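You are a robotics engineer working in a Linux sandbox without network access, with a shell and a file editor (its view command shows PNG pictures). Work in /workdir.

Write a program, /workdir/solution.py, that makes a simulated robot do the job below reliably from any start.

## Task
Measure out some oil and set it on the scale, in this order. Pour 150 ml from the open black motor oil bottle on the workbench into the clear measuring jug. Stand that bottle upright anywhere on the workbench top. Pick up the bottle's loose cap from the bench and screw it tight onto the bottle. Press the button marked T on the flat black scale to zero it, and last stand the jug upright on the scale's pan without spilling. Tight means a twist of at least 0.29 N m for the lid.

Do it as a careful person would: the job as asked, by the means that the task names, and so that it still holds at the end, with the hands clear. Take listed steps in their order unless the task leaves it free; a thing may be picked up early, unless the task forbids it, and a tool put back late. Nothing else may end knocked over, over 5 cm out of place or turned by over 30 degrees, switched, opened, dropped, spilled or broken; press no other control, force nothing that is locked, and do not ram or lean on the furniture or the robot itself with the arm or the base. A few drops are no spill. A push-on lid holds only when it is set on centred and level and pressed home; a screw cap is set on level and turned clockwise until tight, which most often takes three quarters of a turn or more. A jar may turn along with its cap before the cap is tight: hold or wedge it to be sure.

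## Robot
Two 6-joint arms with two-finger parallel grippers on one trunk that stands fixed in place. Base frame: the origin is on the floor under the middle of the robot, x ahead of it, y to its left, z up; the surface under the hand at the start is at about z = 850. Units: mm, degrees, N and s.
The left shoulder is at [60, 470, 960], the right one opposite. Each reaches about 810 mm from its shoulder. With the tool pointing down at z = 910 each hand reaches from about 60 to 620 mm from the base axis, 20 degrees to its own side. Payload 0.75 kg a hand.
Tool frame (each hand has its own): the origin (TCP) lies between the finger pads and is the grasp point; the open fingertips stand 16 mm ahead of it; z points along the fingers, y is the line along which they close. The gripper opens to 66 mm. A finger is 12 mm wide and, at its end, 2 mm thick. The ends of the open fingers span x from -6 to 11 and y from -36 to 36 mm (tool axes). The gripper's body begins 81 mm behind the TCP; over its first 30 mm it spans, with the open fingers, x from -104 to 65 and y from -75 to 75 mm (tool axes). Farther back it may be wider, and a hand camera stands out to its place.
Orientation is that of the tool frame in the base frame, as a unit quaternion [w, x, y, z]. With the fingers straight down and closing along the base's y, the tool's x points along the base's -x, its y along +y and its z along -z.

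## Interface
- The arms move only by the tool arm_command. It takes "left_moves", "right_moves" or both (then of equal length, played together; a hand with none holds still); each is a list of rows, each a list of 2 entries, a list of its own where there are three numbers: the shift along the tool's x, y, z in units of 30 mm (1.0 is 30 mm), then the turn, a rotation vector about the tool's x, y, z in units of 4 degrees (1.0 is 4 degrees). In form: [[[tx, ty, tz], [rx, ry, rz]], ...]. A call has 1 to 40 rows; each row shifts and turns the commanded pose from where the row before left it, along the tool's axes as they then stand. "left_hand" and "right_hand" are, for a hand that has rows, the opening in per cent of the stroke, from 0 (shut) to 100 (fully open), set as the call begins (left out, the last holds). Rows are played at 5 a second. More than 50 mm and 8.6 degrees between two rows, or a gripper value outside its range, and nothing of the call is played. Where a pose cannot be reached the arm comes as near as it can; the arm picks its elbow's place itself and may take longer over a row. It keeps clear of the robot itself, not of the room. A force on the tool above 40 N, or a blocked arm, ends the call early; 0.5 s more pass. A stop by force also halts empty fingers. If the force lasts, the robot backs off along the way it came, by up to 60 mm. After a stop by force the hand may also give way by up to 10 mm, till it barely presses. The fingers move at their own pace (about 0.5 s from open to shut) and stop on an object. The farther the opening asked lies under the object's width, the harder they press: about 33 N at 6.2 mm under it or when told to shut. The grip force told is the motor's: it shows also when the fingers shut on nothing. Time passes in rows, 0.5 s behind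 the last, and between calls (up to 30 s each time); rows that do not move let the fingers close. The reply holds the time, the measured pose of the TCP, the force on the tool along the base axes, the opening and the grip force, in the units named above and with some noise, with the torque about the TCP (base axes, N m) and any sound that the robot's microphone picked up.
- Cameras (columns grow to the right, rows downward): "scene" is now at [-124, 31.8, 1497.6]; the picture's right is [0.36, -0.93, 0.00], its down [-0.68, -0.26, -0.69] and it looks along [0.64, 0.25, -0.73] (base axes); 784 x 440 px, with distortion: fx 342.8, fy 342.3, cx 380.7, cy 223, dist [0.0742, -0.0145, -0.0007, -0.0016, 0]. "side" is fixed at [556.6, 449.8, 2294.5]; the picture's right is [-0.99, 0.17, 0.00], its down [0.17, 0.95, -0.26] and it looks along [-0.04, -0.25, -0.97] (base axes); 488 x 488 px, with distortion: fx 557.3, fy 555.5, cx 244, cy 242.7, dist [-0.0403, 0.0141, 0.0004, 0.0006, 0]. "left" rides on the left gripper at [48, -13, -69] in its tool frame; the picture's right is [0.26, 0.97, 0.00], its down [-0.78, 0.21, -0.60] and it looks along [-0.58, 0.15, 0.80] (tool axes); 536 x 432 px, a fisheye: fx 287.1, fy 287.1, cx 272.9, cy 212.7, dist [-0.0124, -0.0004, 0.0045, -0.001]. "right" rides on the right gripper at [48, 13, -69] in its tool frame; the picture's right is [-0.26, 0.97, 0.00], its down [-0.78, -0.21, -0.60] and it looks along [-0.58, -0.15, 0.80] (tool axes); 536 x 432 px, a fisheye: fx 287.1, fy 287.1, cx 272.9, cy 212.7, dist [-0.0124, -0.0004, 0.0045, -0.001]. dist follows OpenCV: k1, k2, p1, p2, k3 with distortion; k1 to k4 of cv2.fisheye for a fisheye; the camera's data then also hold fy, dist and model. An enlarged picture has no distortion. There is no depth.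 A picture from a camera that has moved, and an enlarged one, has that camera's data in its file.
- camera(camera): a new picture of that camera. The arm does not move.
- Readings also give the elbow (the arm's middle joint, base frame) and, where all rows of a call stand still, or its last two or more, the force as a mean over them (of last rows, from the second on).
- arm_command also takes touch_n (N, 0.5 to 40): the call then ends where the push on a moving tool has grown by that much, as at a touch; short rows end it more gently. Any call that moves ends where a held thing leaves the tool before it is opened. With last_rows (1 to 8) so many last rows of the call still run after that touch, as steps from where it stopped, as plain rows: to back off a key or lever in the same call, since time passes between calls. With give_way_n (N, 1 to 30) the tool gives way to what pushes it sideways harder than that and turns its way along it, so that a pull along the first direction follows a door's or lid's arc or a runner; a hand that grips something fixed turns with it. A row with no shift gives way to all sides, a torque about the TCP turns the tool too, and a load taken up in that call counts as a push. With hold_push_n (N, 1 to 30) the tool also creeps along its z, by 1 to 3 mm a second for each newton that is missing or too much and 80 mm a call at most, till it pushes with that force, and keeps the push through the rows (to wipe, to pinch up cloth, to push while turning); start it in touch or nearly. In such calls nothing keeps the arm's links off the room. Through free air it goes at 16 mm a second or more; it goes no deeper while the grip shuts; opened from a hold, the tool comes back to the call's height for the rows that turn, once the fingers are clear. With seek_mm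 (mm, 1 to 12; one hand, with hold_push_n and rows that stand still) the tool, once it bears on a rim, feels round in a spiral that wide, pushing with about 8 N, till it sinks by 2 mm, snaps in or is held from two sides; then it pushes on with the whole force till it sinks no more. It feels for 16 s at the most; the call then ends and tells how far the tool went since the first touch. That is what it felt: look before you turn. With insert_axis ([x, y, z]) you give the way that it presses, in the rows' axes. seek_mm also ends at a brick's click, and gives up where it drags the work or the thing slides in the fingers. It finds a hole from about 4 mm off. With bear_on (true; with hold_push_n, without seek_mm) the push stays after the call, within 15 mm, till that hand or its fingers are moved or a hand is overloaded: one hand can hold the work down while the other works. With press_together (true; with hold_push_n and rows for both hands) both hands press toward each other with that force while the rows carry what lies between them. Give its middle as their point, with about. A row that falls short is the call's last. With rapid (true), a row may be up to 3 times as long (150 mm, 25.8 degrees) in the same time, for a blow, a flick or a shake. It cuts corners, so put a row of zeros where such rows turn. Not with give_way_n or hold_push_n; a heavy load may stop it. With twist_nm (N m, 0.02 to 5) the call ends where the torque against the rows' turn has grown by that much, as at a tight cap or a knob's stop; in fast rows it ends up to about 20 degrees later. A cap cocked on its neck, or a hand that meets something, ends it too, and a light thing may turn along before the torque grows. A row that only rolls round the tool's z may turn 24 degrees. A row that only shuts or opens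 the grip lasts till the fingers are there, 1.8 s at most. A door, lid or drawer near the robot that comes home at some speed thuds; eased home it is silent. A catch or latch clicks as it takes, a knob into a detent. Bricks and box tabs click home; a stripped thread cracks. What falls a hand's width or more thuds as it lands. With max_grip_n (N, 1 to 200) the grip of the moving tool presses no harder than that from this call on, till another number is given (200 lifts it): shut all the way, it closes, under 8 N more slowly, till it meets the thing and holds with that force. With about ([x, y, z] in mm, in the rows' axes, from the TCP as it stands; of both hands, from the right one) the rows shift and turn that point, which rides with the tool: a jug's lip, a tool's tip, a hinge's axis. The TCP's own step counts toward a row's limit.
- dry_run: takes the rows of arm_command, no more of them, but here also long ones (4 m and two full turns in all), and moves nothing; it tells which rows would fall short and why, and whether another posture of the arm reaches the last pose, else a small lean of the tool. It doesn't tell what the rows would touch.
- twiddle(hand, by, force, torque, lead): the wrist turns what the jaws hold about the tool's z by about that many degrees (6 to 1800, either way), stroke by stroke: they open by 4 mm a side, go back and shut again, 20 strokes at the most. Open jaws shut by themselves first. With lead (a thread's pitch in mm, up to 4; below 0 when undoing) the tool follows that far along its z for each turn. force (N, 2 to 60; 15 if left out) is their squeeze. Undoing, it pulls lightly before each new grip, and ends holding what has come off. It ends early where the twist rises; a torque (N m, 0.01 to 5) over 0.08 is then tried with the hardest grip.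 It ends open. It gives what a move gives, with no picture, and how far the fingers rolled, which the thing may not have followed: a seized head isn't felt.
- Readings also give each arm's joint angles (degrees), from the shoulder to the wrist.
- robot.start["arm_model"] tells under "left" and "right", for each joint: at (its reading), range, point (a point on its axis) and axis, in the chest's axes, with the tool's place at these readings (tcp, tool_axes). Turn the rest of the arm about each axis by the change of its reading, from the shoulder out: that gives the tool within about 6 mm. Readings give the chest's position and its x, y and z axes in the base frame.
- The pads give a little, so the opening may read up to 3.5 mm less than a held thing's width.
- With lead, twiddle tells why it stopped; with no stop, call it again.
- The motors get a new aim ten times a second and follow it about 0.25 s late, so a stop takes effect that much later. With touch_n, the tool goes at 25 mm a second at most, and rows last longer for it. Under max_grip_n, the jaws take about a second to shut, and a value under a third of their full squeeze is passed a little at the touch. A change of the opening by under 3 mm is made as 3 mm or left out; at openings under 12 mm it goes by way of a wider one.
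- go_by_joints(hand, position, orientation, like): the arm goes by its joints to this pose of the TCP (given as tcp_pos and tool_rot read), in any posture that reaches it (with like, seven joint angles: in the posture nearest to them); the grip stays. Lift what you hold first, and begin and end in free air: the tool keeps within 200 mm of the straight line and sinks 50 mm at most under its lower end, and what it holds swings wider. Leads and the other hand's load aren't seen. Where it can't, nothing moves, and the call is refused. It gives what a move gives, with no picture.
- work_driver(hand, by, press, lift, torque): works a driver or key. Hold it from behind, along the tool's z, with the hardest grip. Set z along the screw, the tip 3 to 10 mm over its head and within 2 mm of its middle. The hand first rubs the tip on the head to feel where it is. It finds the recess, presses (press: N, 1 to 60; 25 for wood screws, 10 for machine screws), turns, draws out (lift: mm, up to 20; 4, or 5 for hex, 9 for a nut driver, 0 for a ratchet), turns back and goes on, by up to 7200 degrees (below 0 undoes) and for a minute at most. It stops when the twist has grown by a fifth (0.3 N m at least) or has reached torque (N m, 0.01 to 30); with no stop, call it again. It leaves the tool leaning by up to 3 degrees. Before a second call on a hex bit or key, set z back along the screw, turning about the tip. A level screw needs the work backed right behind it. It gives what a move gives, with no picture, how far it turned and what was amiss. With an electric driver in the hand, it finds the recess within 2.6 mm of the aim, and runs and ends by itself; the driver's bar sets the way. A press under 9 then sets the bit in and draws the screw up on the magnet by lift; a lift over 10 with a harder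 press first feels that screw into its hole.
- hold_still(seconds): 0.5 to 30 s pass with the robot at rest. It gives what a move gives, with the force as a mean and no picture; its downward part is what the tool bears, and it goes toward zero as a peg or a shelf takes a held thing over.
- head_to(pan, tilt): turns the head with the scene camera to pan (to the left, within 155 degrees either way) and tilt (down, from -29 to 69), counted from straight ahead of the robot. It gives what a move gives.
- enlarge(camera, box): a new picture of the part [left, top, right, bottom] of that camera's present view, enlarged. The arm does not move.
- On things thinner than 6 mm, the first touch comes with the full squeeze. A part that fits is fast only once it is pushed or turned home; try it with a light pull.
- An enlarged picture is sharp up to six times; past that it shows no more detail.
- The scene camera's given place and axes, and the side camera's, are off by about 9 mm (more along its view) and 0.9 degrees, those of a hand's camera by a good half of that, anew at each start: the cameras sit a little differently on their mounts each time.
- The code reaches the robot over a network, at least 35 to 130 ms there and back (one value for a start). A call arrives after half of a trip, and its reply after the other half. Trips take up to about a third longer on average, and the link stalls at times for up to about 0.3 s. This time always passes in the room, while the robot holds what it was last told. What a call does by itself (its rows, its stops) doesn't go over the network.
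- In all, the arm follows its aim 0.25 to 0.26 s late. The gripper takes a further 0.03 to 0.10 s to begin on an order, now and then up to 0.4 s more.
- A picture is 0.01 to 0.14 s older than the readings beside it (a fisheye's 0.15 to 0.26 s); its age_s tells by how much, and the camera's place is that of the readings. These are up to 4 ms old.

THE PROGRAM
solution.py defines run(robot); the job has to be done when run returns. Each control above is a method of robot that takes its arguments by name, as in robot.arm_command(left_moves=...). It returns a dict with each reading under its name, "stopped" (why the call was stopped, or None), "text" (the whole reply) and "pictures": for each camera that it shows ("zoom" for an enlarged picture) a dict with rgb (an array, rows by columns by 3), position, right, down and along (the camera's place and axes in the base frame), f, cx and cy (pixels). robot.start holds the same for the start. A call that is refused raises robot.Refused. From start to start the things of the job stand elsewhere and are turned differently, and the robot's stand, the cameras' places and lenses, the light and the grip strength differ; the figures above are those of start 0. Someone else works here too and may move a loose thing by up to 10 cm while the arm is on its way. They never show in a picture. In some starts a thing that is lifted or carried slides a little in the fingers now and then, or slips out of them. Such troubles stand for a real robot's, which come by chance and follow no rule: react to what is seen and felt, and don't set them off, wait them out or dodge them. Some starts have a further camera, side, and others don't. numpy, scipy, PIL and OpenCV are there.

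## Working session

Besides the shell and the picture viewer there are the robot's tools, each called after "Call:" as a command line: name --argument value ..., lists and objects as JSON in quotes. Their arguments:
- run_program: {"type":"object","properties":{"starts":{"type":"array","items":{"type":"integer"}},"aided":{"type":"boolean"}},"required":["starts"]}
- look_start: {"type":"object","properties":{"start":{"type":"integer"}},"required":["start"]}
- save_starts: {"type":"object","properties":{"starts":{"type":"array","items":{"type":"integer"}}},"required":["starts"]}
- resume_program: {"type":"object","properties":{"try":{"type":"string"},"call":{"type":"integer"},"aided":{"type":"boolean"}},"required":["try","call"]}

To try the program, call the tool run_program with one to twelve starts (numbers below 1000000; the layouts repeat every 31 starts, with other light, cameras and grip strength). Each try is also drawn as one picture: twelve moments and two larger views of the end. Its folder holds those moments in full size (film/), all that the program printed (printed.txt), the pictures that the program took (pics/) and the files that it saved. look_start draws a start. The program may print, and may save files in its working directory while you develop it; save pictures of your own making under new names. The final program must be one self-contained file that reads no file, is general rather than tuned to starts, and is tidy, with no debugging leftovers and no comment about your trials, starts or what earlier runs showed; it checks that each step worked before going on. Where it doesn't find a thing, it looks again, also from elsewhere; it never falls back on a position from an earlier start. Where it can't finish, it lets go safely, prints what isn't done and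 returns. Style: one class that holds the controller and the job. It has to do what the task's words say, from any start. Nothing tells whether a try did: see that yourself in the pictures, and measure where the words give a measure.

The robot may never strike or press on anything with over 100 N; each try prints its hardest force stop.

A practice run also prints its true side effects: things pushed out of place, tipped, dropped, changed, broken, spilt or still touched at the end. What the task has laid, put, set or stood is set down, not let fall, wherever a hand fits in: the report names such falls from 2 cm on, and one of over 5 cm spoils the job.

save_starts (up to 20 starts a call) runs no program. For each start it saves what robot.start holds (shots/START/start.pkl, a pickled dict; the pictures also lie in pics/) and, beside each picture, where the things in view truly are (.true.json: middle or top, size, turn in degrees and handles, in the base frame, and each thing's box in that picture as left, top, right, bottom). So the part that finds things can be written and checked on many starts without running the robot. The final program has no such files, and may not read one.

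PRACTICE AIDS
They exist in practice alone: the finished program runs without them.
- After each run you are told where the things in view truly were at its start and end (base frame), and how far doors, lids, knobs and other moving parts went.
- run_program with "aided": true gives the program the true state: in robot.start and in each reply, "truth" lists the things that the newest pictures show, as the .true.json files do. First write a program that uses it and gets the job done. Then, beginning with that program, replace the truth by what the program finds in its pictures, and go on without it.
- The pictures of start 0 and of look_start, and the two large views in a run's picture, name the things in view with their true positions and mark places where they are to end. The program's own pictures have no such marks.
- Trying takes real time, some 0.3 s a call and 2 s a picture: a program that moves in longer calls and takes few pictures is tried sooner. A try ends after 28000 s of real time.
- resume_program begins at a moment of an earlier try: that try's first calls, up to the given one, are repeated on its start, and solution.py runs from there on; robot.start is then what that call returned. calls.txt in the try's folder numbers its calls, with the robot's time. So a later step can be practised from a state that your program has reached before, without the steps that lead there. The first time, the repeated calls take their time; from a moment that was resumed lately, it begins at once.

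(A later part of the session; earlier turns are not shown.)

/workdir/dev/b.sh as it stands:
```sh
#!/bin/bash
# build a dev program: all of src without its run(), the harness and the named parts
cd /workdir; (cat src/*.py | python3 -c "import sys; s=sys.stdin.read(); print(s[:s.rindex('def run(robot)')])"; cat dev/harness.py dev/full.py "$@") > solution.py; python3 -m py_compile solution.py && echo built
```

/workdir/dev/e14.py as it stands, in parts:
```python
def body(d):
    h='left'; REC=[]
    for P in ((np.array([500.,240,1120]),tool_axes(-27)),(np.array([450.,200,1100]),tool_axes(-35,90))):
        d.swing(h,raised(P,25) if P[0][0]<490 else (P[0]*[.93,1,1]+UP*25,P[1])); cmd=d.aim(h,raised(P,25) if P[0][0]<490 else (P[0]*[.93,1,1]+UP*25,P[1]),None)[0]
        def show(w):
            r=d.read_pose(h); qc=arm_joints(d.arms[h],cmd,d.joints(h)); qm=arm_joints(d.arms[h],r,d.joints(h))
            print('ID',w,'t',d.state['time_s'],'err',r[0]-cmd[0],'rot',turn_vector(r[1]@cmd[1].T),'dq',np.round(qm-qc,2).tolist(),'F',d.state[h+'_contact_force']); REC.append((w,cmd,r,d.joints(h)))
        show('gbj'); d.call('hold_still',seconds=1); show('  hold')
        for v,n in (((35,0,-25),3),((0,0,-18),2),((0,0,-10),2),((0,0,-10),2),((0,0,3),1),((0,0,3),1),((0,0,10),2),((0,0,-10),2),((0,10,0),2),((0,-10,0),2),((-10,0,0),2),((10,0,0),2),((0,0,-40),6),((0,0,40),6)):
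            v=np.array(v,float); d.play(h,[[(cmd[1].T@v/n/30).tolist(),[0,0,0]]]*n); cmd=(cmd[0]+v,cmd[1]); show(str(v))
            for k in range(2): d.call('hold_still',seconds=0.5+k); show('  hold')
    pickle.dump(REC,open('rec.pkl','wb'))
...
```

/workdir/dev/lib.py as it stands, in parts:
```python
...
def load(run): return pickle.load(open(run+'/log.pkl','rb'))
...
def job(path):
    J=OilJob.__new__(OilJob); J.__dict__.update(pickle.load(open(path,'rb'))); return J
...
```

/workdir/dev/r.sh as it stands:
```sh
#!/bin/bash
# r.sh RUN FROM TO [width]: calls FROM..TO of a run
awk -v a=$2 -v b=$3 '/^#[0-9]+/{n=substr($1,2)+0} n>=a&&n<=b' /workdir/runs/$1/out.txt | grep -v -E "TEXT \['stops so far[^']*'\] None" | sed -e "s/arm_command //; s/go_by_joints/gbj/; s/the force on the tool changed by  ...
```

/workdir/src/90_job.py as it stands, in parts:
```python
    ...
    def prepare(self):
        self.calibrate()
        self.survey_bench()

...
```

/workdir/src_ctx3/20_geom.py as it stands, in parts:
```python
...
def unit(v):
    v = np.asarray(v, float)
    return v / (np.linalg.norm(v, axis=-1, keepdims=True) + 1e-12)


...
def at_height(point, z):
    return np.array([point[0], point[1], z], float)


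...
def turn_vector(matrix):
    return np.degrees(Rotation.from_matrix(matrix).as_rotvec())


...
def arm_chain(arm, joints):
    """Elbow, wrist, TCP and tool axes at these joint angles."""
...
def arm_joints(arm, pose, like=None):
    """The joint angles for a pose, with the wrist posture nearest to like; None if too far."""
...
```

```bash
cd /workdir; tail -12 runs/021_start100/out.txt | cut -c1-200
```

```text
#3   TEXT ['left hand out of reach, approached as far as the arm can: row 3 (row 3: joint 5 at its end (1 is at the shoulder); short by 16.0 mm and 0.0 degrees)'] None
Traceback (most recent call last):
  File "solution.py", line 1735, in harness
    try: body(d)
         ~~~~^^^
  File "solution.py", line 1770, in body
    v=np.array(v,float); d.play(h,[[(cmd[1].T@v/n/30).tolist(),[0,0,0]]]*n); cmd=(cmd[0]+v,cmd[1]); show(str(v))
                                                                                                    ~~~~^^^^^^^^
  File "solution.py", line 1767, in show
    print('ID',w,'t',d.state['time_s'],'err',r[0]-cmd[0],'rot',turn_vector(r[1]@cmd[1].T),'dq',np.round(qm-qc,2).tolist(),'F',d.state[h+'_contact_force']); REC.append((w,cmd,r,d.joints(h)))
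                                                                                                        ~~^~~
TypeError: unsupported operand type(s) for -: 'NoneType' and 'NoneType'
```

```bash
cd /workdir; sed -i 's/np.array(\[500.,240,1120\])/np.array([440.,240,1100])/; s/raised(P,25) if P\[0\]\[0\]<490 else (P\[0\]\*\[.93,1,1\]+UP\*25,P\[1\])/raised(P,45)/g; s/np.array(\[450.,200,1100\])/np.array([420.,200,1100])/' dev/e14.py; dev/b.sh dev/e14.py
```

```text
built
```

Call:
resume_program --try "020_start100" --call 68

```text
start 100: the program ran to its end; ended at 245 s after 88 calls; force stops 0; side effects: none; picture: runs/022_start100/film.png
truly, at the start (base frame, mm): motor oil bottle middle [503.0, 384.0, 961.0], turned 96.0 degrees; measuring jug middle [406.0, 109.0, 922.0], turned 159.0 degrees; parts scale tare button middle [314.0, -145.0, 869.0], slid to -0.0 (shut 0.0, open 2.0); parts scale pan top [418.0, -90.0, 868.0], turned -90.0 degrees; lid middle [350.0, 270.0, 861.0], turned -90.0 degrees; plastic tag middle [581.0, -319.0, 851.0], turned -90.0 degrees; terminal clamp bolt middle [631.0, -438.0, 861.0], turned to -0.0 degrees (shut 0.0, open 720.0); battery terminal clamp middle [632.0, -458.0, 859.0], turned -98.0 degrees; red box flap middle [627.0, -440.0, 851.0], turned -90.0 degrees
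truly, at the end (base frame, mm): motor oil bottle middle [503.0, 384.0, 961.0], turned 96.0 degrees; measuring jug middle [406.0, 109.0, 922.0], turned 159.0 degrees; workbench top top [780.0, -220.0, 850.0], turned -90.0 degrees; parts scale tare button middle [314.0, -145.0, 869.0], slid to -0.0 (shut 0.0, open 2.0); parts scale pan top [418.0, -90.0, 868.0], turned -90.0 degrees; lid middle [350.0, 270.0, 861.0], turned -90.0 degrees; purple battery pack release button middle [673.0, 166.0, 895.0], slid to -0.0 (shut 0.0, open 3.0); black card end middle [615.0, 118.0, 853.0], turned to 0.0 degrees (shut 0.0, open 150.0); cover bolt middle [659.0, 75.0, 884.0], turned -90.0 degrees; cover bolt middle [570.0, -14.0, 884.0], turned -90.0 degrees; flattened wiper sleeve middle [680.0, 116.0, 853.0], turned -90.0 degrees; purple battery pack middle [719.0, 156.0, 878.0], turned -102.0 degrees; parts scale middle [400.0, -90.0, 859.0], turned -90.0 degrees; black card end middle [747.0, 115.0, 853.0], turned to 0.0 degrees (shut 0.0, open 150.0); plastic tag middle [580.0, -85.0, 851.0], turned -90.0 degrees; grey voltage converter middle [796.0, 221.0, 881.0], turned -82.0 degrees
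truly, parts that move: parts scale tare button slides from 0 (shut) to 2 (open) mm: -0 at the start, -0 to -0 on the way, -0 at the end; terminal clamp bolt turns from 0 (shut) to 720 (open) degrees: -0 at the start, -0 to -0 on the way, -0 at the end; vice jaw slides from 0 (shut) to 80 (open) mm: 0 at the start, 0 to 0 on the way, 0 at the end; vice screw bar turns from 0 (shut) to 200 (open) degrees: 0 at the start, 0 to 0 on the way, 0 at the end; purple battery pack release button slides from 0 (shut) to 3 (open) mm: -0 at the start, -0 to -0 on the way, -0 at the end; black card end turns from 0 (shut) to 150 (open) degrees: 0 at the start, 0 to 0 on the way, 0 at the end; black card end turns from 0 (shut) to 150 (open) degrees: 0 at the start, 0 to 0 on the way, 0 at the end
```

```bash
cd /workdir; grep ^ID runs/022_start100/out.txt | sed 's/  */ /g' | cut -c4-150 | awk 'NR<=44 || (NR>44 && !/hold/)'
```

```text
gbj t 116.1 err [ 1.4 1.1 -5. ] rot [0.4 0.8 0.1] dq [-0.23, 0.4, 0.41, 0.02, 0.06, -0.16] F [-19.1, 11.9, -18.2]
hold t 117.7 err [ 1.6 0.6 -4.9] rot [0.4 0.8 0.1] dq [-0.18, 0.56, 0.12, 0.02, 0.19, -0.12] F [-18.5, 12.2, -15.0]
[ 35. 0. -25.] t 118.9 err [-0. -0.5 -4.7] rot [0.4 0.8 0.1] dq [0.06, 0.42, 0.26, -0.02, 0.19, 0.1] F [-24.4, 12.6, -16.0]
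hold t 120.0 err [ 0.5 -0.7 -4.7] rot [0.3 0.8 0.1] dq [0.0, 0.6, -0.06, 0.11, 0.29, 0.1] F [-23.4, 12.7, -15.7]
hold t 122.2 err [ 0.7 -0.5 -4.8] rot [0.3 0.8 0.1] dq [-0.03, 0.62, -0.07, 0.11, 0.28, 0.07] F [-19.6, 10.3, -14.2]
[ 0. 0. -18.] t 123.2 err [ 4.7 -2.7 -21.3] rot [1.4 2.5 0.1] dq [0.01, 2.77, -0.35, -0.02, 0.48, 0.06] F [26.0, -16.1, 13.1]
hold t 124.3 err [ 4.6 -2.5 -21.4] rot [1.4 2.5 0.1] dq [-0.0, 2.7, -0.21, -0.02, 0.41, 0.05] F [25.3, -14.7, 13.7]
hold t 126.4 err [ 4.5 -2.3 -21.1] rot [1.4 2.5 0.1] dq [-0.02, 2.67, -0.21, -0.02, 0.45, 0.03] F [22.9, -13.8, 10.3]
[ 0. 0. -10.] t 127.5 err [ 3.8 -1.7 -20.6] rot [1.5 2.6 0.1] dq [-0.05, 2.67, -0.31, 0.01, 0.65, 0.01] F [26.9, -15.0, 12.1]
hold t 128.6 err [ 3.7 -1.6 -20.6] rot [1.5 2.6 0.1] dq [-0.06, 2.63, -0.24, 0.01, 0.62, 0.0] F [24.4, -13.7, 10.3]
hold t 130.7 err [ 3.5 -1.4 -20.3] rot [1.3 2.7 0.1] dq [-0.11, 2.53, -0.14, 0.12, 0.59, -0.02] F [22.2, -12.9, 10.2]
[ 0. 0. -10.] t 131.8 err [ 4.1 -1.8 -22.2] rot [1.3 2.7 0.1] dq [-0.1, 2.74, -0.11, 0.12, 0.35, -0.02] F [25.3, -14.4, 10.8]
hold t 132.9 err [ 3.9 -1.7 -22.1] rot [1.3 2.7 0.1] dq [-0.1, 2.68, -0.03, 0.12, 0.33, -0.02] F [23.8, -13.8, 9.5]
hold t 135.0 err [ 3.7 -1.6 -21.9] rot [1.3 2.7 0.1] dq [-0.1, 2.63, 0.01, 0.12, 0.33, -0.02] F [22.0, -13.0, 8.3]
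[0. 0. 3.] t 135.8 err [ 3.1 -1.2 -23.5] rot [1.3 2.7 0.1] dq [-0.11, 2.27, 0.93, 0.12, -0.22, -0.02] F [-2.2, 0.2, -8.7]
hold t 137.0 err [ 3.2 -1.2 -22.8] rot [1.3 2.7 0.1] dq [-0.11, 2.34, 0.67, 0.12, -0.03, -0.03] F [-2.0, 1.1, -8.4]
hold t 139.1 err [ 3.1 -1.2 -22. ] rot [1.3 2.4 0.1] dq [-0.08, 2.14, 0.83, 0.06, -0.22, -0.01] F [1.1, -0.9, -6.0]
[0. 0. 3.] t 139.9 err [ 2.9 -1.2 -18.2] rot [1.1 2. 0.1] dq [-0.06, 1.83, 0.6, 0.04, -0.15, 0.0] F [-7.6, 3.6, -9.6]
hold t 141.0 err [ 3. -0.9 -17.3] rot [1.1 1.9 0.1] dq [-0.09, 1.76, 0.53, 0.01, -0.12, -0.03] F [-7.5, 3.5, -8.3]
hold t 143.2 err [ 3.3 -0.9 -16.6] rot [1.1 1.9 0.1] dq [-0.1, 1.9, 0.17, 0.01, 0.11, -0.05] F [-5.4, 2.5, -7.3]
[ 0. 0. 10.] t 144.2 err [ 1.4 0.3 -10.5] rot [0.6 1.3 0.1] dq [-0.18, 0.81, 0.77, 0.15, -0.16, -0.08] F [-16.2, 9.2, -11.9]
hold t 145.3 err [ 1.3 0.3 -9.3] rot [0.5 1.1 0.1] dq [-0.14, 0.66, 0.78, 0.09, -0.24, -0.06] F [-16.8, 9.0, -11.6]
hold t 147.4 err [ 1.4 0.2 -9. ] rot [0.5 1.1 0.1] dq [-0.14, 0.73, 0.59, 0.09, -0.13, -0.06] F [-12.8, 7.4, -9.6]
[ 0. 0. -10.] t 148.5 err [ 2.9 -0.8 -15. ] rot [ 1.1 1.9 -0.1] dq [-0.09, 1.9, -0.15, 0.01, 0.42, -0.15] F [18.8, -10.8, 9.9]
hold t 149.6 err [ 3. -0.5 -16.3] rot [1.1 2. 0.1] dq [-0.14, 1.9, 0.11, 0.04, 0.27, -0.08] F [18.4, -10.0, 10.4]
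hold t 151.8 err [ 3. -0.4 -16.4] rot [1.1 2.1 0.1] dq [-0.16, 1.99, -0.02, 0.07, 0.42, -0.09] F [15.5, -8.9, 7.4]
[ 0. 10. 0.] t 152.8 err [ 3.7 -3. -21.5] rot [1.3 2.5 0.1] dq [0.09, 2.64, -0.05, 0.04, 0.27, 0.16] F [25.6, -14.5, 10.8]
hold t 153.9 err [ 3.6 -2.8 -21.4] rot [1.3 2.5 0.1] dq [0.07, 2.6, 0.01, 0.04, 0.26, 0.14] F [23.7, -13.0, 10.0]
hold t 156.0 err [ 3.5 -2.6 -21.2] rot [1.3 2.5 0.1] dq [0.06, 2.56, 0.03, 0.04, 0.28, 0.12] F [20.5, -11.5, 8.2]
[ 0. -10. 0.] t 157.1 err [ 2. 1.6 -11.9] rot [ 0.7 1.5 -0.1] dq [-0.33, 1.03, 0.67, 0.1, -0.03, -0.36] F [-14.9, 8.6, -10.6]
hold t 158.2 err [ 2. 1.4 -11.5] rot [ 0.7 1.5 -0.1] dq [-0.31, 1.09, 0.49, 0.1, 0.09, -0.34] F [-13.4, 7.7, -10.2]
hold t 160.3 err [ 2.1 1. -11.2] rot [ 0.7 1.4 -0.1] dq [-0.26, 1.08, 0.44, 0.07, 0.03, -0.3] F [-11.2, 6.9, -8.7]
[-10. 0. 0.] t 161.4 err [ 5.7 -0.8 -20. ] rot [ 1.3 2.7 -0.1] dq [-0.32, 3.02, -0.92, 0.14, 0.88, -0.34] F [24.9, -13.5, 10.8]
hold t 162.5 err [ 5.4 -0.7 -20. ] rot [ 1.3 2.7 -0.1] dq [-0.31, 2.93, -0.78, 0.14, 0.82, -0.34] F [24.4, -13.2, 10.3]
hold t 164.6 err [ 4.9 -0.7 -19.9] rot [ 1.3 2.7 -0.1] dq [-0.28, 2.82, -0.6, 0.15, 0.76, -0.31] F [22.5, -12.1, 9.0]
[10. 0. 0.] t 165.7 err [-0.8 0. -5.1] rot [0.3 0.9 0.1] dq [-0.01, 0.33, 0.48, 0.13, 0.14, 0.08] F [-21.7, 11.6, -12.9]
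hold t 166.8 err [-0.6 -0.1 -5. ] rot [0.3 0.9 0.1] dq [-0.01, 0.4, 0.34, 0.13, 0.21, 0.08] F [-20.4, 9.7, -11.2]
hold t 168.9 err [-0.4 -0.1 -4.8] rot [0.3 0.9 0.1] dq [-0.02, 0.47, 0.18, 0.13, 0.29, 0.07] F [-17.6, 8.7, -9.6]
[ 0. 0. -40.] t 170.7 err [ 2.4 -1.2 -21.5] rot [1.3 2.7 0.1] dq [-0.07, 2.7, -0.17, 0.12, 0.45, 0.0] F [23.6, -13.3, 7.1]
hold t 171.8 err [ 2.2 -1.1 -21.4] rot [1.3 2.5 0.1] dq [-0.05, 2.55, 0.06, 0.09, 0.26, 0.01] F [23.2, -12.1, 6.4]
hold t 174.0 err [ 2. -1.1 -21.1] rot [1.3 2.5 0.1] dq [-0.04, 2.51, 0.06, 0.09, 0.3, 0.02] F [20.5, -11.2, 5.3]
[ 0. 0. 40.] t 175.8 err [-0.6 0.1 -7.2] rot [0.3 0.8 0.1] dq [-0.02, 0.08, 1.3, 0.1, -0.54, 0.06] F [-21.5, 12.4, -11.9]
hold t 176.9 err [-0.5 0.1 -7. ] rot [0.3 0.8 0.1] dq [-0.02, 0.12, 1.19, 0.1, -0.48, 0.06] F [-19.7, 11.2, -12.6]
hold t 179.1 err [-0.4 0. -6.9] rot [0.3 0.8 0.1] dq [-0.02, 0.17, 1.09, 0.1, -0.43, 0.06] F [-16.3, 8.4, -9.6]
gbj t 182.4 err [ 5.1 -3.3 -15.2] rot [ 1.5 1.7 -0. ] dq [-0.17, 1.8, -0.15, -0.24, 0.68, 0.08] F [11.8, -10.6, 1.1]
[ 35. 0. -25.] t 185.3 err [-2.1 1.6 -9.2] rot [ 0.9 1.1 -0.1] dq [-0.11, -0.04, 0.99, -0.46, 0.45, 0.28] F [-10.7, 5.8, 0.0]
[ 0. 0. -18.] t 189.6 err [1. 0. 0.4] rot [ 0.4 0.3 -0.4] dq [-0.37, -0.08, -0.37, -1.39, 0.92, 1.04] F [0.0, -2.4, 7.1]
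[ 0. 0. -10.] t 193.8 err [ 0.9 0.2 -0.5] rot [ 0.4 0.4 -0.2] dq [-0.27, -0.06, -0.26, -0.8, 0.87, 0.55] F [0.6, 0.1, 8.7]
[ 0. 0. -10.] t 198.1 err [ 0. 1.1 -1. ] rot [ 0.4 0.2 -0. ] dq [-0.21, -0.16, 0.09, -0.39, 0.47, 0.14] F [1.9, -0.3, 9.5]
[0. 0. 3.] t 202.2 err [-0.2 1.2 -5.8] rot [ 0.5 0.5 -0.1] dq [-0.26, 0.27, 0.46, -0.6, -0.0, 0.33] F [-1.9, 3.2, 0.0]
[0. 0. 3.] t 206.3 err [ -0.2 1.2 -11.1] rot [ 0.9 1. -0. ] dq [-0.19, 0.66, 0.75, -0.32, -0.07, 0.04] F [-2.9, 0.4, -3.7]
[ 0. 0. 10.] t 210.5 err [ 1.4 -0.4 -22.2] rot [1.6 2.2 0.1] dq [-0.05, 1.82, 0.94, 0.02, -0.1, -0.1] F [1.5, 0.3, -12.6]
[ 0. 0. -10.] t 214.8 err [ 1.1 -1. -5.2] rot [ 0.6 0.8 -0.1] dq [-0.02, 0.48, -0.12, -0.17, 0.6, 0.06] F [5.3, -1.9, 4.3]
[ 0. 10. 0.] t 219.1 err [ 1.4 -3.2 -14.4] rot [ 1.2 1.7 -0.1] dq [0.32, 1.44, 0.07, 0.31, 0.57, -0.37] F [10.9, -9.3, -1.7]
[ 0. -10. 0.] t 223.4 err [ -0.9 1.4 -10.2] rot [ 0.8 1.2 -0. ] dq [-0.14, 0.38, 0.77, -0.25, 0.3, 0.19] F [-6.2, 6.9, -3.6]
[-10. 0. 0.] t 227.6 err [ 4.8 -1.5 -14.6] rot [ 1.2 1.7 -0. ] dq [-0.35, 1.81, -0.26, -0.65, 0.51, 0.55] F [13.5, -8.3, -3.0]
[10. 0. 0.] t 231.9 err [-1.3 0.7 -9.2] rot [ 0.9 1. -0.1] dq [-0.03, 0.32, 0.71, -0.19, 0.29, 0.01] F [-8.5, 4.1, -4.6]
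[ 0. 0. -40.] t 237.0 err [-0.3 0.7 -0.5] rot [ 0.3 0.3 -0.1] dq [-0.16, -0.23, 0.08, -0.37, 0.52, 0.18] F [2.7, 0.6, 7.6]
[ 0. 0. 40.] t 242.1 err [ 0.6 0.3 -22.5] rot [ 1.6 2.1 -0. ] dq [-0.13, 1.77, 1.09, -0.24, -0.17, 0.04] F [1.4, 0.0, -11.9]
```

```bash
cd /workdir; cat > dev/f1.py <<'EOF'
exec(open('dev/lib.py').read())
import re
def parse(run):
    out=[]
    for l in open(run+'/out.txt'):
        m=re.match(r"#(\d+) t=(\S+) (\w+) (\w) n=(\d+) (.*?) ?p=\[(.*?)\] q=\[(.*?)\] F=\[(.*?)\] M=\[(.*?)\] o=(\S+) g=(\S+)",l)
        if m: out.append(dict(n=int(m[1]),t=float(m[2]),kind=m[3],h={'l':'left','r':'right'}[m[4]],opt=m[6],p=np.array(m[7].split(),float),q=np.array(m[8].split(),float),F=np.array(m[9].split(','),float),M=np.array(m[10].split(','),float),o=float(m[11]),g=float(m[12])))
    return out
def torques(arm,q,F,M):
    a=arm_chain(arm,q)[2:]; T=[]
    for e in np.eye(6):
        b=arm_chain(arm,q+0.01*e)[2:]; T.append((F@(b[0]-a[0])/1000+M@np.radians(turn_vector(b[1]@a[1].T)))/np.radians(0.01))
    return np.array(T)
if __name__=='__main__':
    J=job('runs/020_start100/prepare.pkl'); R=pickle.load(open('runs/022_start100/rec.pkl','rb')); R=[r for r in R if 'hold' not in r[0]]; L=parse('runs/022_start100'); arm=J.arms['left']; last=None
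    A=[]
    for r,l in zip(R,L):
        qc=arm_joints(arm,r[1],r[3]); qm=arm_joints(arm,r[2],r[3]); t=torques(arm,r[3],l['F'],l['M'])
        print('move',np.round(r[3]-last,1) if last is not None else '','dq',np.round(qm-qc,2),'tau',np.round(t,2)); last=r[3]; A.append(np.r_[qm-qc,t])
    A=np.array(A)
    for j in range(6):
        for S in (A[:15],A[15:]):
            c=np.polyfit(S[:,6+j],S[:,j],1); print(j,c,np.std(S[:,j]-np.polyval(c,S[:,6+j])).round(2),end=' | ')
        print()
EOF
python3 dev/f1.py | sed 's/  */ /g'
```

```text
move dq [-0.23 0.4 0.41 0.02 0.06 -0.16] tau [-0.15 3.59 6.05 -0.15 4.07 0. ]
move [-2. 6.9 -6.4 0.1 -0.3 -1.9] dq [ 0.06 0.42 0.26 -0.02 0.19 0.1 ] tau [0.35 2.95 5.95 0.07 5.13 0.06]
move [ 0. -0.5 7.9 0. -5.5 -0.1] dq [ 0.01 2.77 -0.35 -0.02 0.48 0.06] tau [ 0.63 -2.2 -6.57 0.2 -5.65 0.05]
move [-0.1 -1.3 4.1 0. -2.7 0. ] dq [-0.05 2.67 -0.31 0.01 0.65 0.01] tau [ 0.03 -1.91 -6.75 -0.01 -5.65 0.01]
move [ 0. -0.8 3.6 0. -2.9 0. ] dq [-0.1 2.74 -0.11 0.12 0.35 -0.02] tau [ 0.12 -1.82 -6.63 0.01 -5.32 0.04]
move [ 0. -0.2 -0.1 0. 0.3 0. ] dq [-0.11 2.27 0.93 0.12 -0.22 -0.02] tau [ 0.41 3.54 2.34 0.12 -0.07 0.02]
move [ 0. -0.1 -1.3 0. 0.9 -0.1] dq [-0.06 1.83 0.6 0.04 -0.15 0. ] tau [0.23 3.22 3.38 0.04 1.19 0.03]
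move [ 0. -0.1 -3.3 0. 2.5 0. ] dq [-0.18 0.81 0.77 0.15 -0.16 -0.08] tau [-0.12 2.84 5. -0.08 3.26 0.03]
move [ 0. 0.1 2.6 0. -2. 0. ] dq [-0.09 1.9 -0.15 0.01 0.42 -0.15] tau [ 0.16 -1.84 -5.1 0.02 -3.88 0. ]
move [-0.9 -0.6 2.4 0. -1. -0.9] dq [ 0.09 2.64 -0.05 0.04 0.27 0.16] tau [ 0.31 -1.57 -6.58 0.09 -5.39 0.04]
move [ 0.7 -0.2 -1.6 0. 0.5 0.7] dq [-0.33 1.03 0.67 0.1 -0.03 -0.36] tau [-0.13 2.62 4.75 -0.08 2.99 -0.04]
move [ 0.6 -0.7 2.7 0. -0.8 0.6] dq [-0.32 3.02 -0.92 0.14 0.88 -0.34] tau [-0.16 -1.57 -6.44 -0.08 -5.15 -0.06]
move [-0.3 -0.1 -2.7 0. 0.9 -0.2] dq [-0.01 0.33 0.48 0.13 0.14 0.08] tau [0.14 2.69 6.28 0.08 4.53 0.06]
move [ 0. 0.1 10.6 0. -8.8 -0.1] dq [-0.07 2.7 -0.17 0.12 0.45 0. ] tau [ 0.13 -1.16 -6.42 -0.04 -4.98 -0.06]
move [ 0. -0.3 -10. 0. 8.3 0. ] dq [-0.02 0.08 1.3 0.1 -0.54 0.06] tau [-0.16 2.2 6.06 -0.05 4.55 -0.02]
move [ 9.6 -40.2 79.9 10. -128.6 -11.8] dq [-0.17 1.8 -0.15 -0.24 0.68 0.08] tau [ 0.64 2.68 -2.17 -0.1 0.18 0.06]
move [ -4.5 5.7 -1. -11.4 -5.4 10.5] dq [-0.11 -0.04 0.99 -0.46 0.45 0.28] tau [ 0.58 -1.44 2.26 -0.08 0.47 0.05]
move [-0.1 1.9 0.6 -0.2 -3.4 0.1] dq [-0.37 -0.08 -0.37 -1.39 0.92 1.04] tau [ 0.97 -2.8 -3.04 -0.2 -1.03 0.01]
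move [ 0. 1.2 1.1 0.1 -2.2 -0.1] dq [-0.27 -0.06 -0.26 -0.8 0.87 0.55] tau [-0.16 -3.66 -3.53 -0.01 -1.29 -0.06]
move [ 0. 1.1 1.2 0.3 -2.4 -0.3] dq [-0.21 -0.16 0.09 -0.39 0.47 0.14] tau [-0.35 -3.89 -4.08 0.05 -1.47 -0.05]
move [0. 0.1 0.2 0. 0.1 0. ] dq [-0.26 0.27 0.46 -0.6 -0. 0.33] tau [-0.7 -0.77 0.25 0.11 -0.35 -0.07]
move [ 0. 0. -0.1 0.1 0.7 -0.1] dq [-0.19 0.66 0.75 -0.32 -0.07 0.04] tau [ 0.55 1.06 1.72 -0.04 0.36 0.1 ]
move [ 0.1 0. -0.7 0.2 2. 0. ] dq [-0.05 1.82 0.94 0.02 -0.1 -0.1 ] tau [-0.47 5.84 5.05 0.02 2.18 -0.07]
move [ 0.1 -0.2 -0.1 0.2 -1.5 -0.2] dq [-0.02 0.48 -0.12 -0.17 0.6 0.06] tau [-0.63 -0.88 -2.38 0.08 -0.38 -0.07]
move [-1.4 0. 1.3 -2.5 -0.2 2. ] dq [ 0.32 1.44 0.07 0.31 0.57 -0.37] tau [ 0.74 2.9 -1.48 -0.09 0.66 0.07]
move [ 1.3 -0.1 -0.4 2.2 -0.1 -1.8] dq [-0.14 0.38 0.77 -0.25 0.3 0.19] tau [-0.98 0.31 2.92 0.12 0.45 -0.11]
move [ 1. 0. 0.6 1.7 0.1 -1.4] dq [-0.35 1.81 -0.26 -0.65 0.51 0.55] tau [-0.39 3.47 -1.44 0.03 0.69 -0.05]
move [-0.9 -0.1 -0.6 -1.7 -0.1 1.3] dq [-0.03 0.32 0.71 -0.19 0.29 0.01] tau [ 0.62 0.63 3.3 -0.09 0.53 0.06]
move [-0.1 5.1 2.5 0.1 -8.5 0. ] dq [-0.16 -0.23 0.08 -0.37 0.52 0.18] tau [-0.9 -2.97 -3.07 0.2 -1.03 -0.06]
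move [ 0. -3.6 -2.2 0. 8.1 -0.1] dq [-0.13 1.77 1.09 -0.24 -0.17 0.04] tau [-0.4 5.46 4.6 0.11 2.01 0.03]
0 [ 0.35 -0.13] 0.09 | 0 [ 0.04 -0.14] 0.16 | 
1 [-0.34 1.97] 0.65 | 1 [0.24 0.58] 0.26 | 
2 [0.08 0.25] 0.32 | 2 [0.15 0.33] 0.2 | 
3 [-0.23 0.07] 0.06 | 3 [ 0.88 -0.39] 0.36 | 
4 [-0.06 0.14] 0.24 | 4 [-0.21 0.42] 0.24 | 
5 [ 2.57 -0.07] 0.11 | 5 [-1.34 0.19] 0.31 | 
```

```bash
cd /workdir; sed -i 's/a=arm_chain(arm,q)\[2:\]; T=\[\]/a=arm_chain(arm,q)[1::2]; T=[]/; s/b=arm_chain(arm,q+0.01\*e)\[2:\]/b=arm_chain(arm,q+0.01*e)[1::2]/' dev/f1.py; python3 dev/f1.py | sed 's/  */ /g' | cut -d' ' -f2-
```

```text
dq [-0.23 0.4 0.41 0.02 0.06 -0.16] tau [-0.14 -0.9 1.56 -0.09 -0.42 0. ]
[-2. 6.9 -6.4 0.1 -0.3 -1.9] dq [ 0.06 0.42 0.26 -0.02 0.19 0.1 ] tau [ 0.35 -2.51 0.48 -0.08 -0.34 0.06]
[ 0. -0.5 7.9 0. -5.5 -0.1] dq [ 0.01 2.77 -0.35 -0.02 0.48 0.06] tau [ 0.64 3.8 -0.57 -0.07 0.35 0.05]
[-0.1 -1.3 4.1 0. -2.7 0. ] dq [-0.05 2.67 -0.31 0.01 0.65 0.01] tau [ 0.03 4.14 -0.69 -0.03 0.4 0.01]
[ 0. -0.8 3.6 0. -2.9 0. ] dq [-0.1 2.74 -0.11 0.12 0.35 -0.02] tau [ 0.12 3.91 -0.9 -0.06 0.4 0.04]
[ 0. -0.2 -0.1 0. 0.3 0. ] dq [-0.11 2.27 0.93 0.12 -0.22 -0.02] tau [ 0.41 3.2 2. -0.05 -0.41 0.02]
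[ 0. -0.1 -1.3 0. 0.9 -0.1] dq [-0.06 1.83 0.6 0.04 -0.15 0. ] tau [ 0.23 1.61 1.76 -0.06 -0.43 0.03]
[ 0. -0.1 -3.3 0. 2.5 0. ] dq [-0.18 0.81 0.77 0.15 -0.16 -0.08] tau [-0.12 -0.85 1.31 -0.04 -0.43 0.03]
[ 0. 0.1 2.6 0. -2. 0. ] dq [-0.09 1.9 -0.15 0.01 0.42 -0.15] tau [ 0.16 2.43 -0.82 -0.04 0.4 0. ]
[-0.9 -0.6 2.4 0. -1. -0.9] dq [ 0.09 2.64 -0.05 0.04 0.27 0.16] tau [ 0.31 4.22 -0.79 -0.05 0.39 0.04]
[ 0.7 -0.2 -1.6 0. 0.5 0.7] dq [-0.33 1.03 0.67 0.1 -0.03 -0.36] tau [-0.13 -0.78 1.36 -0.01 -0.41 -0.04]
[ 0.6 -0.7 2.7 0. -0.8 0.6] dq [-0.32 3.02 -0.92 0.14 0.88 -0.34] tau [-0.16 4. -0.87 0.01 0.43 -0.06]
[-0.3 -0.1 -2.7 0. 0.9 -0.2] dq [-0.01 0.33 0.48 0.13 0.14 0.08] tau [ 0.14 -2.21 1.38 0. -0.38 0.06]
[ 0. 0.1 10.6 0. -8.8 -0.1] dq [-0.07 2.7 -0.17 0.12 0.45 0. ] tau [ 0.13 4.19 -1.07 -0.07 0.37 -0.06]
[ 0. -0.3 -10. 0. 8.3 0. ] dq [-0.02 0.08 1.3 0.1 -0.54 0.06] tau [-0.16 -2.75 1.11 0.02 -0.4 -0.02]
[ 9.6 -40.2 79.9 10. -128.6 -11.8] dq [-0.17 1.8 -0.15 -0.24 0.68 0.08] tau [ 0.25 2.99 -1.86 0.07 0.42 0.06]
[ -4.5 5.7 -1. -11.4 -5.4 10.5] dq [-0.11 -0.04 0.99 -0.46 0.45 0.28] tau [ 0.31 -1.47 2.23 0.05 0.45 0.05]
[-0.1 1.9 0.6 -0.2 -3.4 0.1] dq [-0.37 -0.08 -0.37 -1.39 0.92 1.04] tau [ 0.57 -1.39 -1.63 -0.01 0.4 0.01]
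[ 0. 1.2 1.1 0.1 -2.2 -0.1] dq [-0.27 -0.06 -0.26 -0.8 0.87 0.55] tau [-0.08 -1.92 -1.79 -0.08 0.45 -0.06]
[ 0. 1.1 1.2 0.3 -2.4 -0.3] dq [-0.21 -0.16 0.09 -0.39 0.47 0.14] tau [-0.19 -2. -2.18 -0.07 0.42 -0.05]
[0. 0.1 0.2 0. 0.1 0. ] dq [-0.26 0.27 0.46 -0.6 -0. 0.33] tau [-0.39 -0.78 0.25 -0.08 -0.36 -0.07]
[ 0. 0. -0.1 0.1 0.7 -0.1] dq [-0.19 0.66 0.75 -0.32 -0.07 0.04] tau [ 0.29 0.32 0.98 0.12 -0.38 0.1 ]
[ 0.1 0. -0.7 0.2 2. 0. ] dq [-0.05 1.82 0.94 0.02 -0.1 -0.1 ] tau [-0.25 3.33 2.54 -0.09 -0.33 -0.07]
[ 0.1 -0.2 -0.1 0.2 -1.5 -0.2] dq [-0.02 0.48 -0.12 -0.17 0.6 0.06] tau [-0.34 -0.02 -1.52 -0.09 0.48 -0.07]
[-1.4 0. 1.3 -2.5 -0.2 2. ] dq [ 0.32 1.44 0.07 0.31 0.57 -0.37] tau [ 0.46 2.63 -1.75 0.08 0.4 0.07]
[ 1.3 -0.1 -0.4 2.2 -0.1 -1.8] dq [-0.14 0.38 0.77 -0.25 0.3 0.19] tau [-0.55 -0.43 2.18 -0.12 -0.29 -0.11]
[ 1. 0. 0.6 1.7 0.1 -1.4] dq [-0.35 1.81 -0.26 -0.65 0.51 0.55] tau [-0.22 2.95 -1.97 -0.08 0.17 -0.05]
[-0.9 -0.1 -0.6 -1.7 -0.1 1.3] dq [-0.03 0.32 0.71 -0.19 0.29 0.01] tau [ 0.32 -0.31 2.36 0.09 -0.41 0.06]
[-0.1 5.1 2.5 0.1 -8.5 0. ] dq [-0.16 -0.23 0.08 -0.37 0.52 0.18] tau [-0.49 -1.45 -1.55 -0.1 0.48 -0.06]
[ 0. -3.6 -2.2 0. 8.1 -0.1] dq [-0.13 1.77 1.09 -0.24 -0.17 0.04] tau [-0.24 3.09 2.23 0.04 -0.36 0.03]
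[ 0.34 -0.13] 0.09 | 0 [ 0.08 -0.14] 0.16 | 
[0.38 1.16] 0.18 | 1 [0.4 0.53] 0.09 | 
[0.42 0.08] 0.3 | 2 [0.25 0.34] 0.16 | 
[0.92 0.11] 0.05 | 3 [ 1.04 -0.37] 0.36 | 
[0.75 0.21] 0.2 | 4 [0.74 0.31] 0.17 | 
[ 2.57 -0.07] 0.11 | 5 [-1.34 0.19] 0.31 | 
```

```bash
cd /workdir; cat > dev/f2.py <<'EOF'
__name__='x'; exec(open('dev/f1.py').read())
for run in sorted(glob.glob('runs/020_*')):
    J=job(run+'/prepare.pkl'); L=parse(run); last={}; D=[]
    for l in L:
        h=l['h']; arm=J.arms[h]
        if h in last and (l['kind']=='go_by_joints' or not l['opt']) and l['g']<5:
            dq=l['q']-last[h]['q']; t=torques(arm,l['q'],l['F'],l['M']); e,w,p,A=arm_chain(arm,l['q']); s=arm['shoulder']; u=unit(at_height(w-s,0))
            D.append(np.r_[h=='left',dq,t,(e-s)@u/1000,(w-e)@u/1000,(p-w)@u/1000])
        last[h]=l
    D=np.array(D)
    for hand in (1,0):
        S=D[D[:,0]==hand]; out=''
        for j in range(6):
            m=np.abs(S[:,1+j])>2; sg=np.sign(S[m,1+j]); t=S[m,7+j]; lev=S[m,13:16]
            if j==1: g=lev@[1.6,1,0.45]
            elif j==2: g=lev@[0,1,0.45]
            if j in(1,2):
                X=np.c_[sg*0+1,g,-sg,-sg*np.abs(g)]; c=np.linalg.lstsq(X,t,rcond=None)[0]; out+=f' j{j}: {c} r{np.std(t-X@c):.2f}'
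            else:
                X=np.c_[sg*0+1,-sg]; c=np.linalg.lstsq(X,t,rcond=None)[0]; out+=f' j{j}: {c[1]:.2f}'
        print(run[-3:],hand,out)
EOF
python3 dev/f2.py | sed 's/  */ /g'
```

```text
100 1 j0: 0.23 j1: [-0.24 2.55 0.8 4.4 ] r0.20 j2: [-3.04 11.13 -2.31 13.27] r0.27 j3: 0.09 j4: 0.38 j5: 0.01
100 0 j0: 0.16 j1: [-2.58 7.3 4.5 -5.23] r0.35 j2: [ 1.15 -1.94 -1.76 10.44] r0.48 j3: 0.05 j4: 0.25 j5: 0.01
101 1 j0: 0.18 j1: [0.43 0.39 0.92 3.33] r0.18 j2: [0.12 0.37 0.98 2.32] r0.26 j3: 0.08 j4: 0.32 j5: 0.01
101 0 j0: 0.16 j1: [ 1.48 -2.9 2.13 -0.51] r0.86 j2: [ 1.5 -4.14 1.73 -0.87] r0.56 j3: 0.10 j4: 0.34 j5: 0.03
103 1 j0: 0.26 j1: [0.38 0.71 0.83 3.29] r0.29 j2: [ 0.04 0.27 2.29 -1.58] r0.46 j3: 0.07 j4: 0.31 j5: -0.00
103 0 j0: 0.15 j1: [0.4 0.87 0.2 5.1 ] r0.21 j2: [ 1.29 -3.3 0.73 1.79] r0.21 j3: 0.08 j4: 0.25 j5: 0.03
106 1 j0: 0.23 j1: [-0.11 2.29 0.35 4.64] r0.44 j2: [0.11 0.4 1.12 2.28] r0.18 j3: 0.05 j4: 0.40 j5: 0.01
106 0 j0: 0.20 j1: [-0.5 2.32 2.02 0.14] r0.29 j2: [-1.06 4.21 0.5 3.3 ] r0.20 j3: 0.08 j4: 0.29 j5: 0.02
110 1 j0: 0.25 j1: [-0.36 2.01 1.21 2.14] r0.31 j2: [-0.37 1.64 1.99 -0.38] r0.33 j3: 0.10 j4: 0.31 j5: 0.03
110 0 j0: 0.16 j1: [ 1.16 -1.09 0.1 4.72] r0.21 j2: [-0.14 1.13 1.28 2.52] r0.18 j3: 0.08 j4: 0.44 j5: 0.01
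114 1 j0: 0.18 j1: [0.07 1.67 1.05 2.82] r0.32 j2: [-0.53 2.48 0.84 2.3 ] r0.28 j3: 0.06 j4: 0.37 j5: 0.00
114 0 j0: 0.35 j1: [-1.31 5.09 1.98 0.84] r0.12 j2: [ 1.62 -4.61 2.62 -2.89] r0.13 j3: 0.08 j4: 0.31 j5: 0.03
```

```bash
cd /workdir; dev/r.sh 020_start101 199 218 200; echo; dev/r.sh 020_start103 202 206 200; echo;  dev/r.sh 020_start106 194 216 200; echo; dev/r.sh 020_start114 232 235 200; grep -h "cap_on_neck\|=== END cap" runs/020_start1{01,03,14}/out.txt | cut -c1-250
```

```text
#200 t=264.4 l n=4 p=[ 454.7 333. 1100.9] q=[ 20.1 12. 66.4 -2.9 100.5 159.9] F=[20.5, -8.2, 10.2] M=[0.14, 0.31, 0.04] o=37.7 g=31.8
#201 t=265.2 l n=1 p=[ 452.9 332.5 1101.1] q=[ 20.3 11.5 67.1 -2.9 100. 159.9] F=[20.4, -6.5, 10.4] M=[0.02, 0.35, 0.02] o=37.7 g=32.2
#202 t=266.2 l n=2 p=[ 453.7 331.6 1097.1] q=[ 20.6 11.4 68. -3.3 99. 159.9] F=[17.3, -5.1, 9.2] M=[0.01, 0.34, 0.04] o=37.7 g=31.8
#203 t=266.9 l n=1 p=[ 453.2 331.5 1094.1] q=[ 20.6 11.4 68.6 -3.2 98.7 159.9] F=[17.1, -6.6, 9.3] M=[0.17, 0.29, 0.02] o=37.7 g=32.1
#204 t=267.9 l n=2 p=[ 453.8 331.5 1087.2] q=[ 20.6 11.4 70. -3.2 97.5 159.9] F=[17.9, -8.0, 8.5] M=[0.21, 0.26, 0.08] o=37.7 g=31.8
#205 t=268.9 l n=2 p=[ 453.7 331.5 1082.3] q=[ 20.3 11.3 70.9 -2.7 96.7 159.9] F=[17.1, -6.2, 8.7] M=[0.26, 0.29, 0.0] o=37.7 g=31.4
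#206 t=269.9 l n=2 p=[ 453.2 332.1 1074.6] q=[ 20.3 10.8 73.2 -2.8 94.8 159.9] F=[19.7, -6.6, 8.8] M=[0.0, 0.32, -0.02] o=37.7 g=32.1
#207 t=277.4 l n=40 {hold_push_n: 22, twist_nm: 0.42} p=[ 454.2 335.2 1066.2] q=[ 20. 6.7 80.5 -3.1 86.2 -115.3] F=[-3.5, 3.2, -3.2] M=[0.03, -0.05, -0.09] o=37.9 g=33.6
#207 TEXT [stops so far: 1, the hardest at 40 N, stopped in row 35 (left hand): the force on the tool passed its limit at 40 N (the readings are from after the stop); the commanded pose is now the mea
#208 t=279.0 l n=4 {left_hand: 100.0} p=[ 454. 334.7 1066.1] q=[ 20.1 6.7 80.5 -3.2 86.2 -114.6] F=[2.8, 0.1, 3.0] M=[-0.02, 0.19, -0.08] o=65.9 g=0.0
#209 t=280.4 l n=4 p=[ 451.9 335. 1091. ] q=[ 20. 6.7 75.7 -2.9 90.8 -114.8] F=[-14.6, 5.0, -10.4] M=[0.0, -0.32, 0.07] o=65.9 g=0.1
#210 t=281.8 l n=4 p=[ 454. 335.6 1147.4] q=[ 20. 9.9 60.4 -3.1 102.6 -115. ] F=[-18.0, 6.9, -15.1] M=[-0.15, -0.28, -0.06] o=65.9 g=0.1
#211 t=284.0 gbj l n=0 p=[ 279.4 622. 1193.2] q=[-34.5 -11.7 76.4 -2.9 115.1 -1.2] F=[10.1, 6.2, 9.3] M=[0.14, -0.3, -0.07] o=65.9 g=0.0
 > screw_cap True
 > find bottle [454.3 334.7 850. ] 145.1
 > cap_on_neck 204.12024329010433
=== END cap_bottle True {mot: ([454.0, 337.0, 961.0], -35.0, 0), mea: ([416.0, 63.0, 922.0], 126.0, 0), par: ([400.0, -140.0, 859.0], -90.0, 0), lid: ([454.0, 337.0, 1066.0], 147.0, 0)}
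=== BELIEF {cap: ([350.5, 218.0, 850.0], 0), bottle: ([454.3, 334.7, 850.0], 145), jug: ([424.7, 49.7, 850.0], 125), scale: ([425.0, -114.9, 850.0], 90)}
SNAP cap_bottle at call 218
=== STEP zero_scale t 284.0 real 470
 > find scale [ 433.1 -114.8 850. ] -89.9

#202 t=300.1 l n=2 p=[ 456.9 329.3 1089.9] q=[ 17.9 12.8 67.1 4.1 97. 158.6] F=[21.4, -6.0, 9.7] M=[0.14, 0.29, -0.01] o=37.6 g=32.2
#203 t=301.1 l n=2 p=[ 456.8 329.1 1083.9] q=[ 18. 12.5 68.6 4.1 95.7 158.6] F=[21.0, -5.7, 9.8] M=[0.14, 0.3, 0.02] o=37.6 g=32.0
#204 t=302.2 l n=2 p=[ 456.6 328.6 1077.3] q=[ 18.1 12.3 70.2 4.1 94.3 158.6] F=[21.1, -6.2, 7.8] M=[0.14, 0.28, 0.0] o=37.6 g=32.0
#205 t=307.3 l n=40 {hold_push_n: 22, twist_nm: 0.42} p=[ 454.3 328.4 1071.5] q=[ 18.2 8.1 77.3 4. 86.3 -12.3] F=[-6.6, 0.9, -3.3] M=[0.06, -0.23, 0.01] o=37.6 g=32.3
#205 TEXT [stops so far: 1, the hardest at 40 N, stopped in row 23 (left hand): the force on the tool passed its limit at 40 N (the readings are from after the stop); the commanded pose is now the mea
#206 t=308.9 l n=4 {left_hand: 100.0} p=[ 454.4 328.4 1071.6] q=[ 18.2 8.1 77.3 4.1 86.3 -12.3] F=[-4.1, 1.1, -3.3] M=[-0.02, -0.09, 0.02] o=65.7 g=0.1

#194 t=265.5 l n=1 p=[298.4 317.7 888. ] q=[ 23.1 -17. 149. 31. 26.8 -60.4] F=[-0.8, -2.1, -11.8] M=[-0.09, -0.37, 0.2] o=38.6 g=21.5
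#195 t=268.3 l n=11 p=[326.4 436.9 896.2] q=[-12.5 -15.4 146.3 39.1 43.3 -97.6] F=[-9.7, -5.2, -2.3] M=[0.21, -0.28, 0.21] o=38.6 g=20.9
#196 t=269.1 l n=1 p=[327.5 439. 892.7] q=[-13. -13.9 145.6 38.6 43.9 -97.9] F=[-9.9, -4.5, -1.7] M=[0.17, -0.29, 0.31] o=38.6 g=20.6
#197 t=270.3 l n=3 p=[330.7 441.9 881.1] q=[ -13. -11.3 145.7 39.6 41.8 -100.3] F=[1.5, 0.7, 7.3] M=[-0.18, 0.3, -0.25] o=38.6 g=21.3
#198 t=272.5 l n=6 {touch_n: 8.0} p=[327. 440.3 871.2] q=[ -13.1 -10.1 147.3 42.5 39.9 -103.6] F=[-4.4, -2.0, -2.3] M=[0.24, -0.41, 0.22] o=38.6 g=20.7
#198 TEXT ["stopped in row 6 (left hand): TOUCH
#199 t=274.1 l n=4 {left_hand: 100.0} p=[325.7 440.5 871.1] q=[ -13.1 -10.1 147.3 41.8 40.2 -102.9] F=[-6.1, -1.8, -2.2] M=[0.2, -0.28, 0.26] o=65.6 g=0.0
#200 t=275.5 l n=4 p=[322.7 439.4 890.4] q=[-13.1 -13.7 145.4 36.8 45.1 -96.2] F=[0.3, -1.0, -11.2] M=[0.17, -0.32, 0.2] o=65.6 g=0.1
#201 t=279.4 l n=16 p=[ 321.4 438.8 1148.5] q=[-12.8 -28. 104.5 23.4 90.1 -64.9] F=[-6.9, -4.5, -11.5] M=[0.18, -0.37, 0.16] o=65.6 g=0.1
#202 t=281.2 gbj l n=0 p=[ 273.8 618. 1196.2] q=[-34.2 -12.7 76.7 -3.6 116.8 -2.2] F=[-7.2, -4.7, -14.5] M=[0.14, -0.38, -0.09] o=65.6 g=0.2
 > find cap [326.9 438.1 850. ] 0.0
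#208 t=283.7 l n=1 {left_hand: 93.93939393939394} p=[ 273.9 618.6 1196.9] q=[-34.3 -12.6 76.5 -3.7 116.9 -1.9] F=[-5.8, -5.5, -10.5] M=[0.28, -0.24, -0.03] o=61.6 g=0.0
#209 t=285.4 gbj l n=0 p=[ 331.2 439.3 1139.1] q=[ 7.3 -13.6 89.3 -3.6 106.3 -1.5] F=[12.5, -1.2, 10.5] M=[0.14, 0.41, 0.05] o=61.6 g=0.0
#210 t=288.0 l n=10 p=[329.3 436.5 931.5] q=[ 8. -12.1 128.4 -3.8 62.5 -1.1] F=[0.9, 0.4, 7.7] M=[0.14, 0.35, -0.06] o=61.6 g=0.1
#211 t=288.8 l n=1 p=[326.8 436.5 923.9] q=[ 8. -11.1 129. -3.7 62. -1.1] F=[1.2, -1.0, 7.0] M=[0.18, 0.45, 0.06] o=61.6 g=0.0
 > look_down_at cap [326.7 439.1 850. ] 0.0
#214 t=291.3 l n=2 p=[326.4 439.3 905.2] q=[ 7.4 -9.2 131.3 -3.7 57.9 -1.5] F=[1.6, -1.5, 7.5] M=[0.04, 0.43, 0.07] o=61.6 g=0.1
#215 t=292.4 l n=2 {touch_n: 14.0} p=[327.1 439.7 892.2] q=[ 7.4 -7.2 132.2 -3.7 55.6 -1.8] F=[2.8, 0.6, 7.2] M=[0.07, 0.43, -0.01] o=61.6 g=0.0
#216 t=293.4 l n=2 {touch_n: 14.0} p=[327.1 439.2 880.7] q=[ 7.4 -6. 133.6 -3.6 52.5 -1.8] F=[2.2, -0.7, 7.7] M=[0.12, 0.41, -0.01] o=61.6 g=0.0

#232 t=300.5 l n=3 p=[ 443.5 243.6 1080.3] q=[ 31.6 18.6 61. -2.5 102.7 162.8] F=[14.4, -8.8, 8.1] M=[0.16, 0.29, -0.02] o=37.7 g=28.1
#233 t=301.4 l n=1 p=[ 442.9 243.2 1074.4] q=[ 31.6 18.3 62.6 -2.4 101.4 162.8] F=[17.2, -10.6, 8.8] M=[0.23, 0.31, 0.03] o=37.7 g=28.1
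#234 t=307.7 l n=40 {hold_push_n: 22, twist_nm: 0.42} p=[ 442.3 245.9 1066.5] q=[ 31.3 13.3 71.5 -2.2 92. -60.6] F=[-4.1, 3.3, -2.3] M=[-0.16, -0.17, -0.11] o=38.0 g=28.0
#234 TEXT [stops so far: 1, the hardest at 40 N, stopped in row 29 (left hand): the force on the tool passed its limit at 40 N (the readings are from after the stop); the commanded pose is now the mea
#235 t=309.3 l n=4 {left_hand: 100.0} p=[ 442.3 245.8 1066.6] q=[ 31.3 13.3 71.5 -2.1 92. -60.5] F=[-0.5, -0.8, 0.4] M=[0.16, 0.12, 0.01] o=65.9 g=0.0
   > cap_on_neck None
   > cap_on_neck 204.12024329010433
=== END cap_bottle True {'mot': ([454.0, 337.0, 961.0], -35.0, 0), 'mea': ([416.0, 63.0, 922.0], 126.0, 0), 'par': ([400.0, -140.0, 859.0], -90.0, 0), 'lid': ([454.0, 337.0, 1066.0], 147.0, 0)}
   > cap_on_neck None
   > cap_on_neck 204.87679297802947
=== END cap_bottle True {'mot': ([466.0, 328.0, 961.0], 145.0, 0), 'mea': ([385.0, 94.0, 922.0], 171.0, 0), 'par': ([400.0, -90.0, 859.0], -90.0, 0), 'lid': ([466.0, 328.0, 1067.0], 18.0, 0)}
   > cap_on_neck None
   > cap_on_neck 205.3005832440681
=== END cap_bottle True {'mot': ([435.0, 245.0, 961.0], -45.0, 0), 'mea': ([313.0, 164.0, 922.0], -13.0, 0), 'par': ([350.0, -40.0, 859.0], -90.0, 0), 'lid': ([435.0, 245.0, 1066.0], 87.0, 0)}
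```

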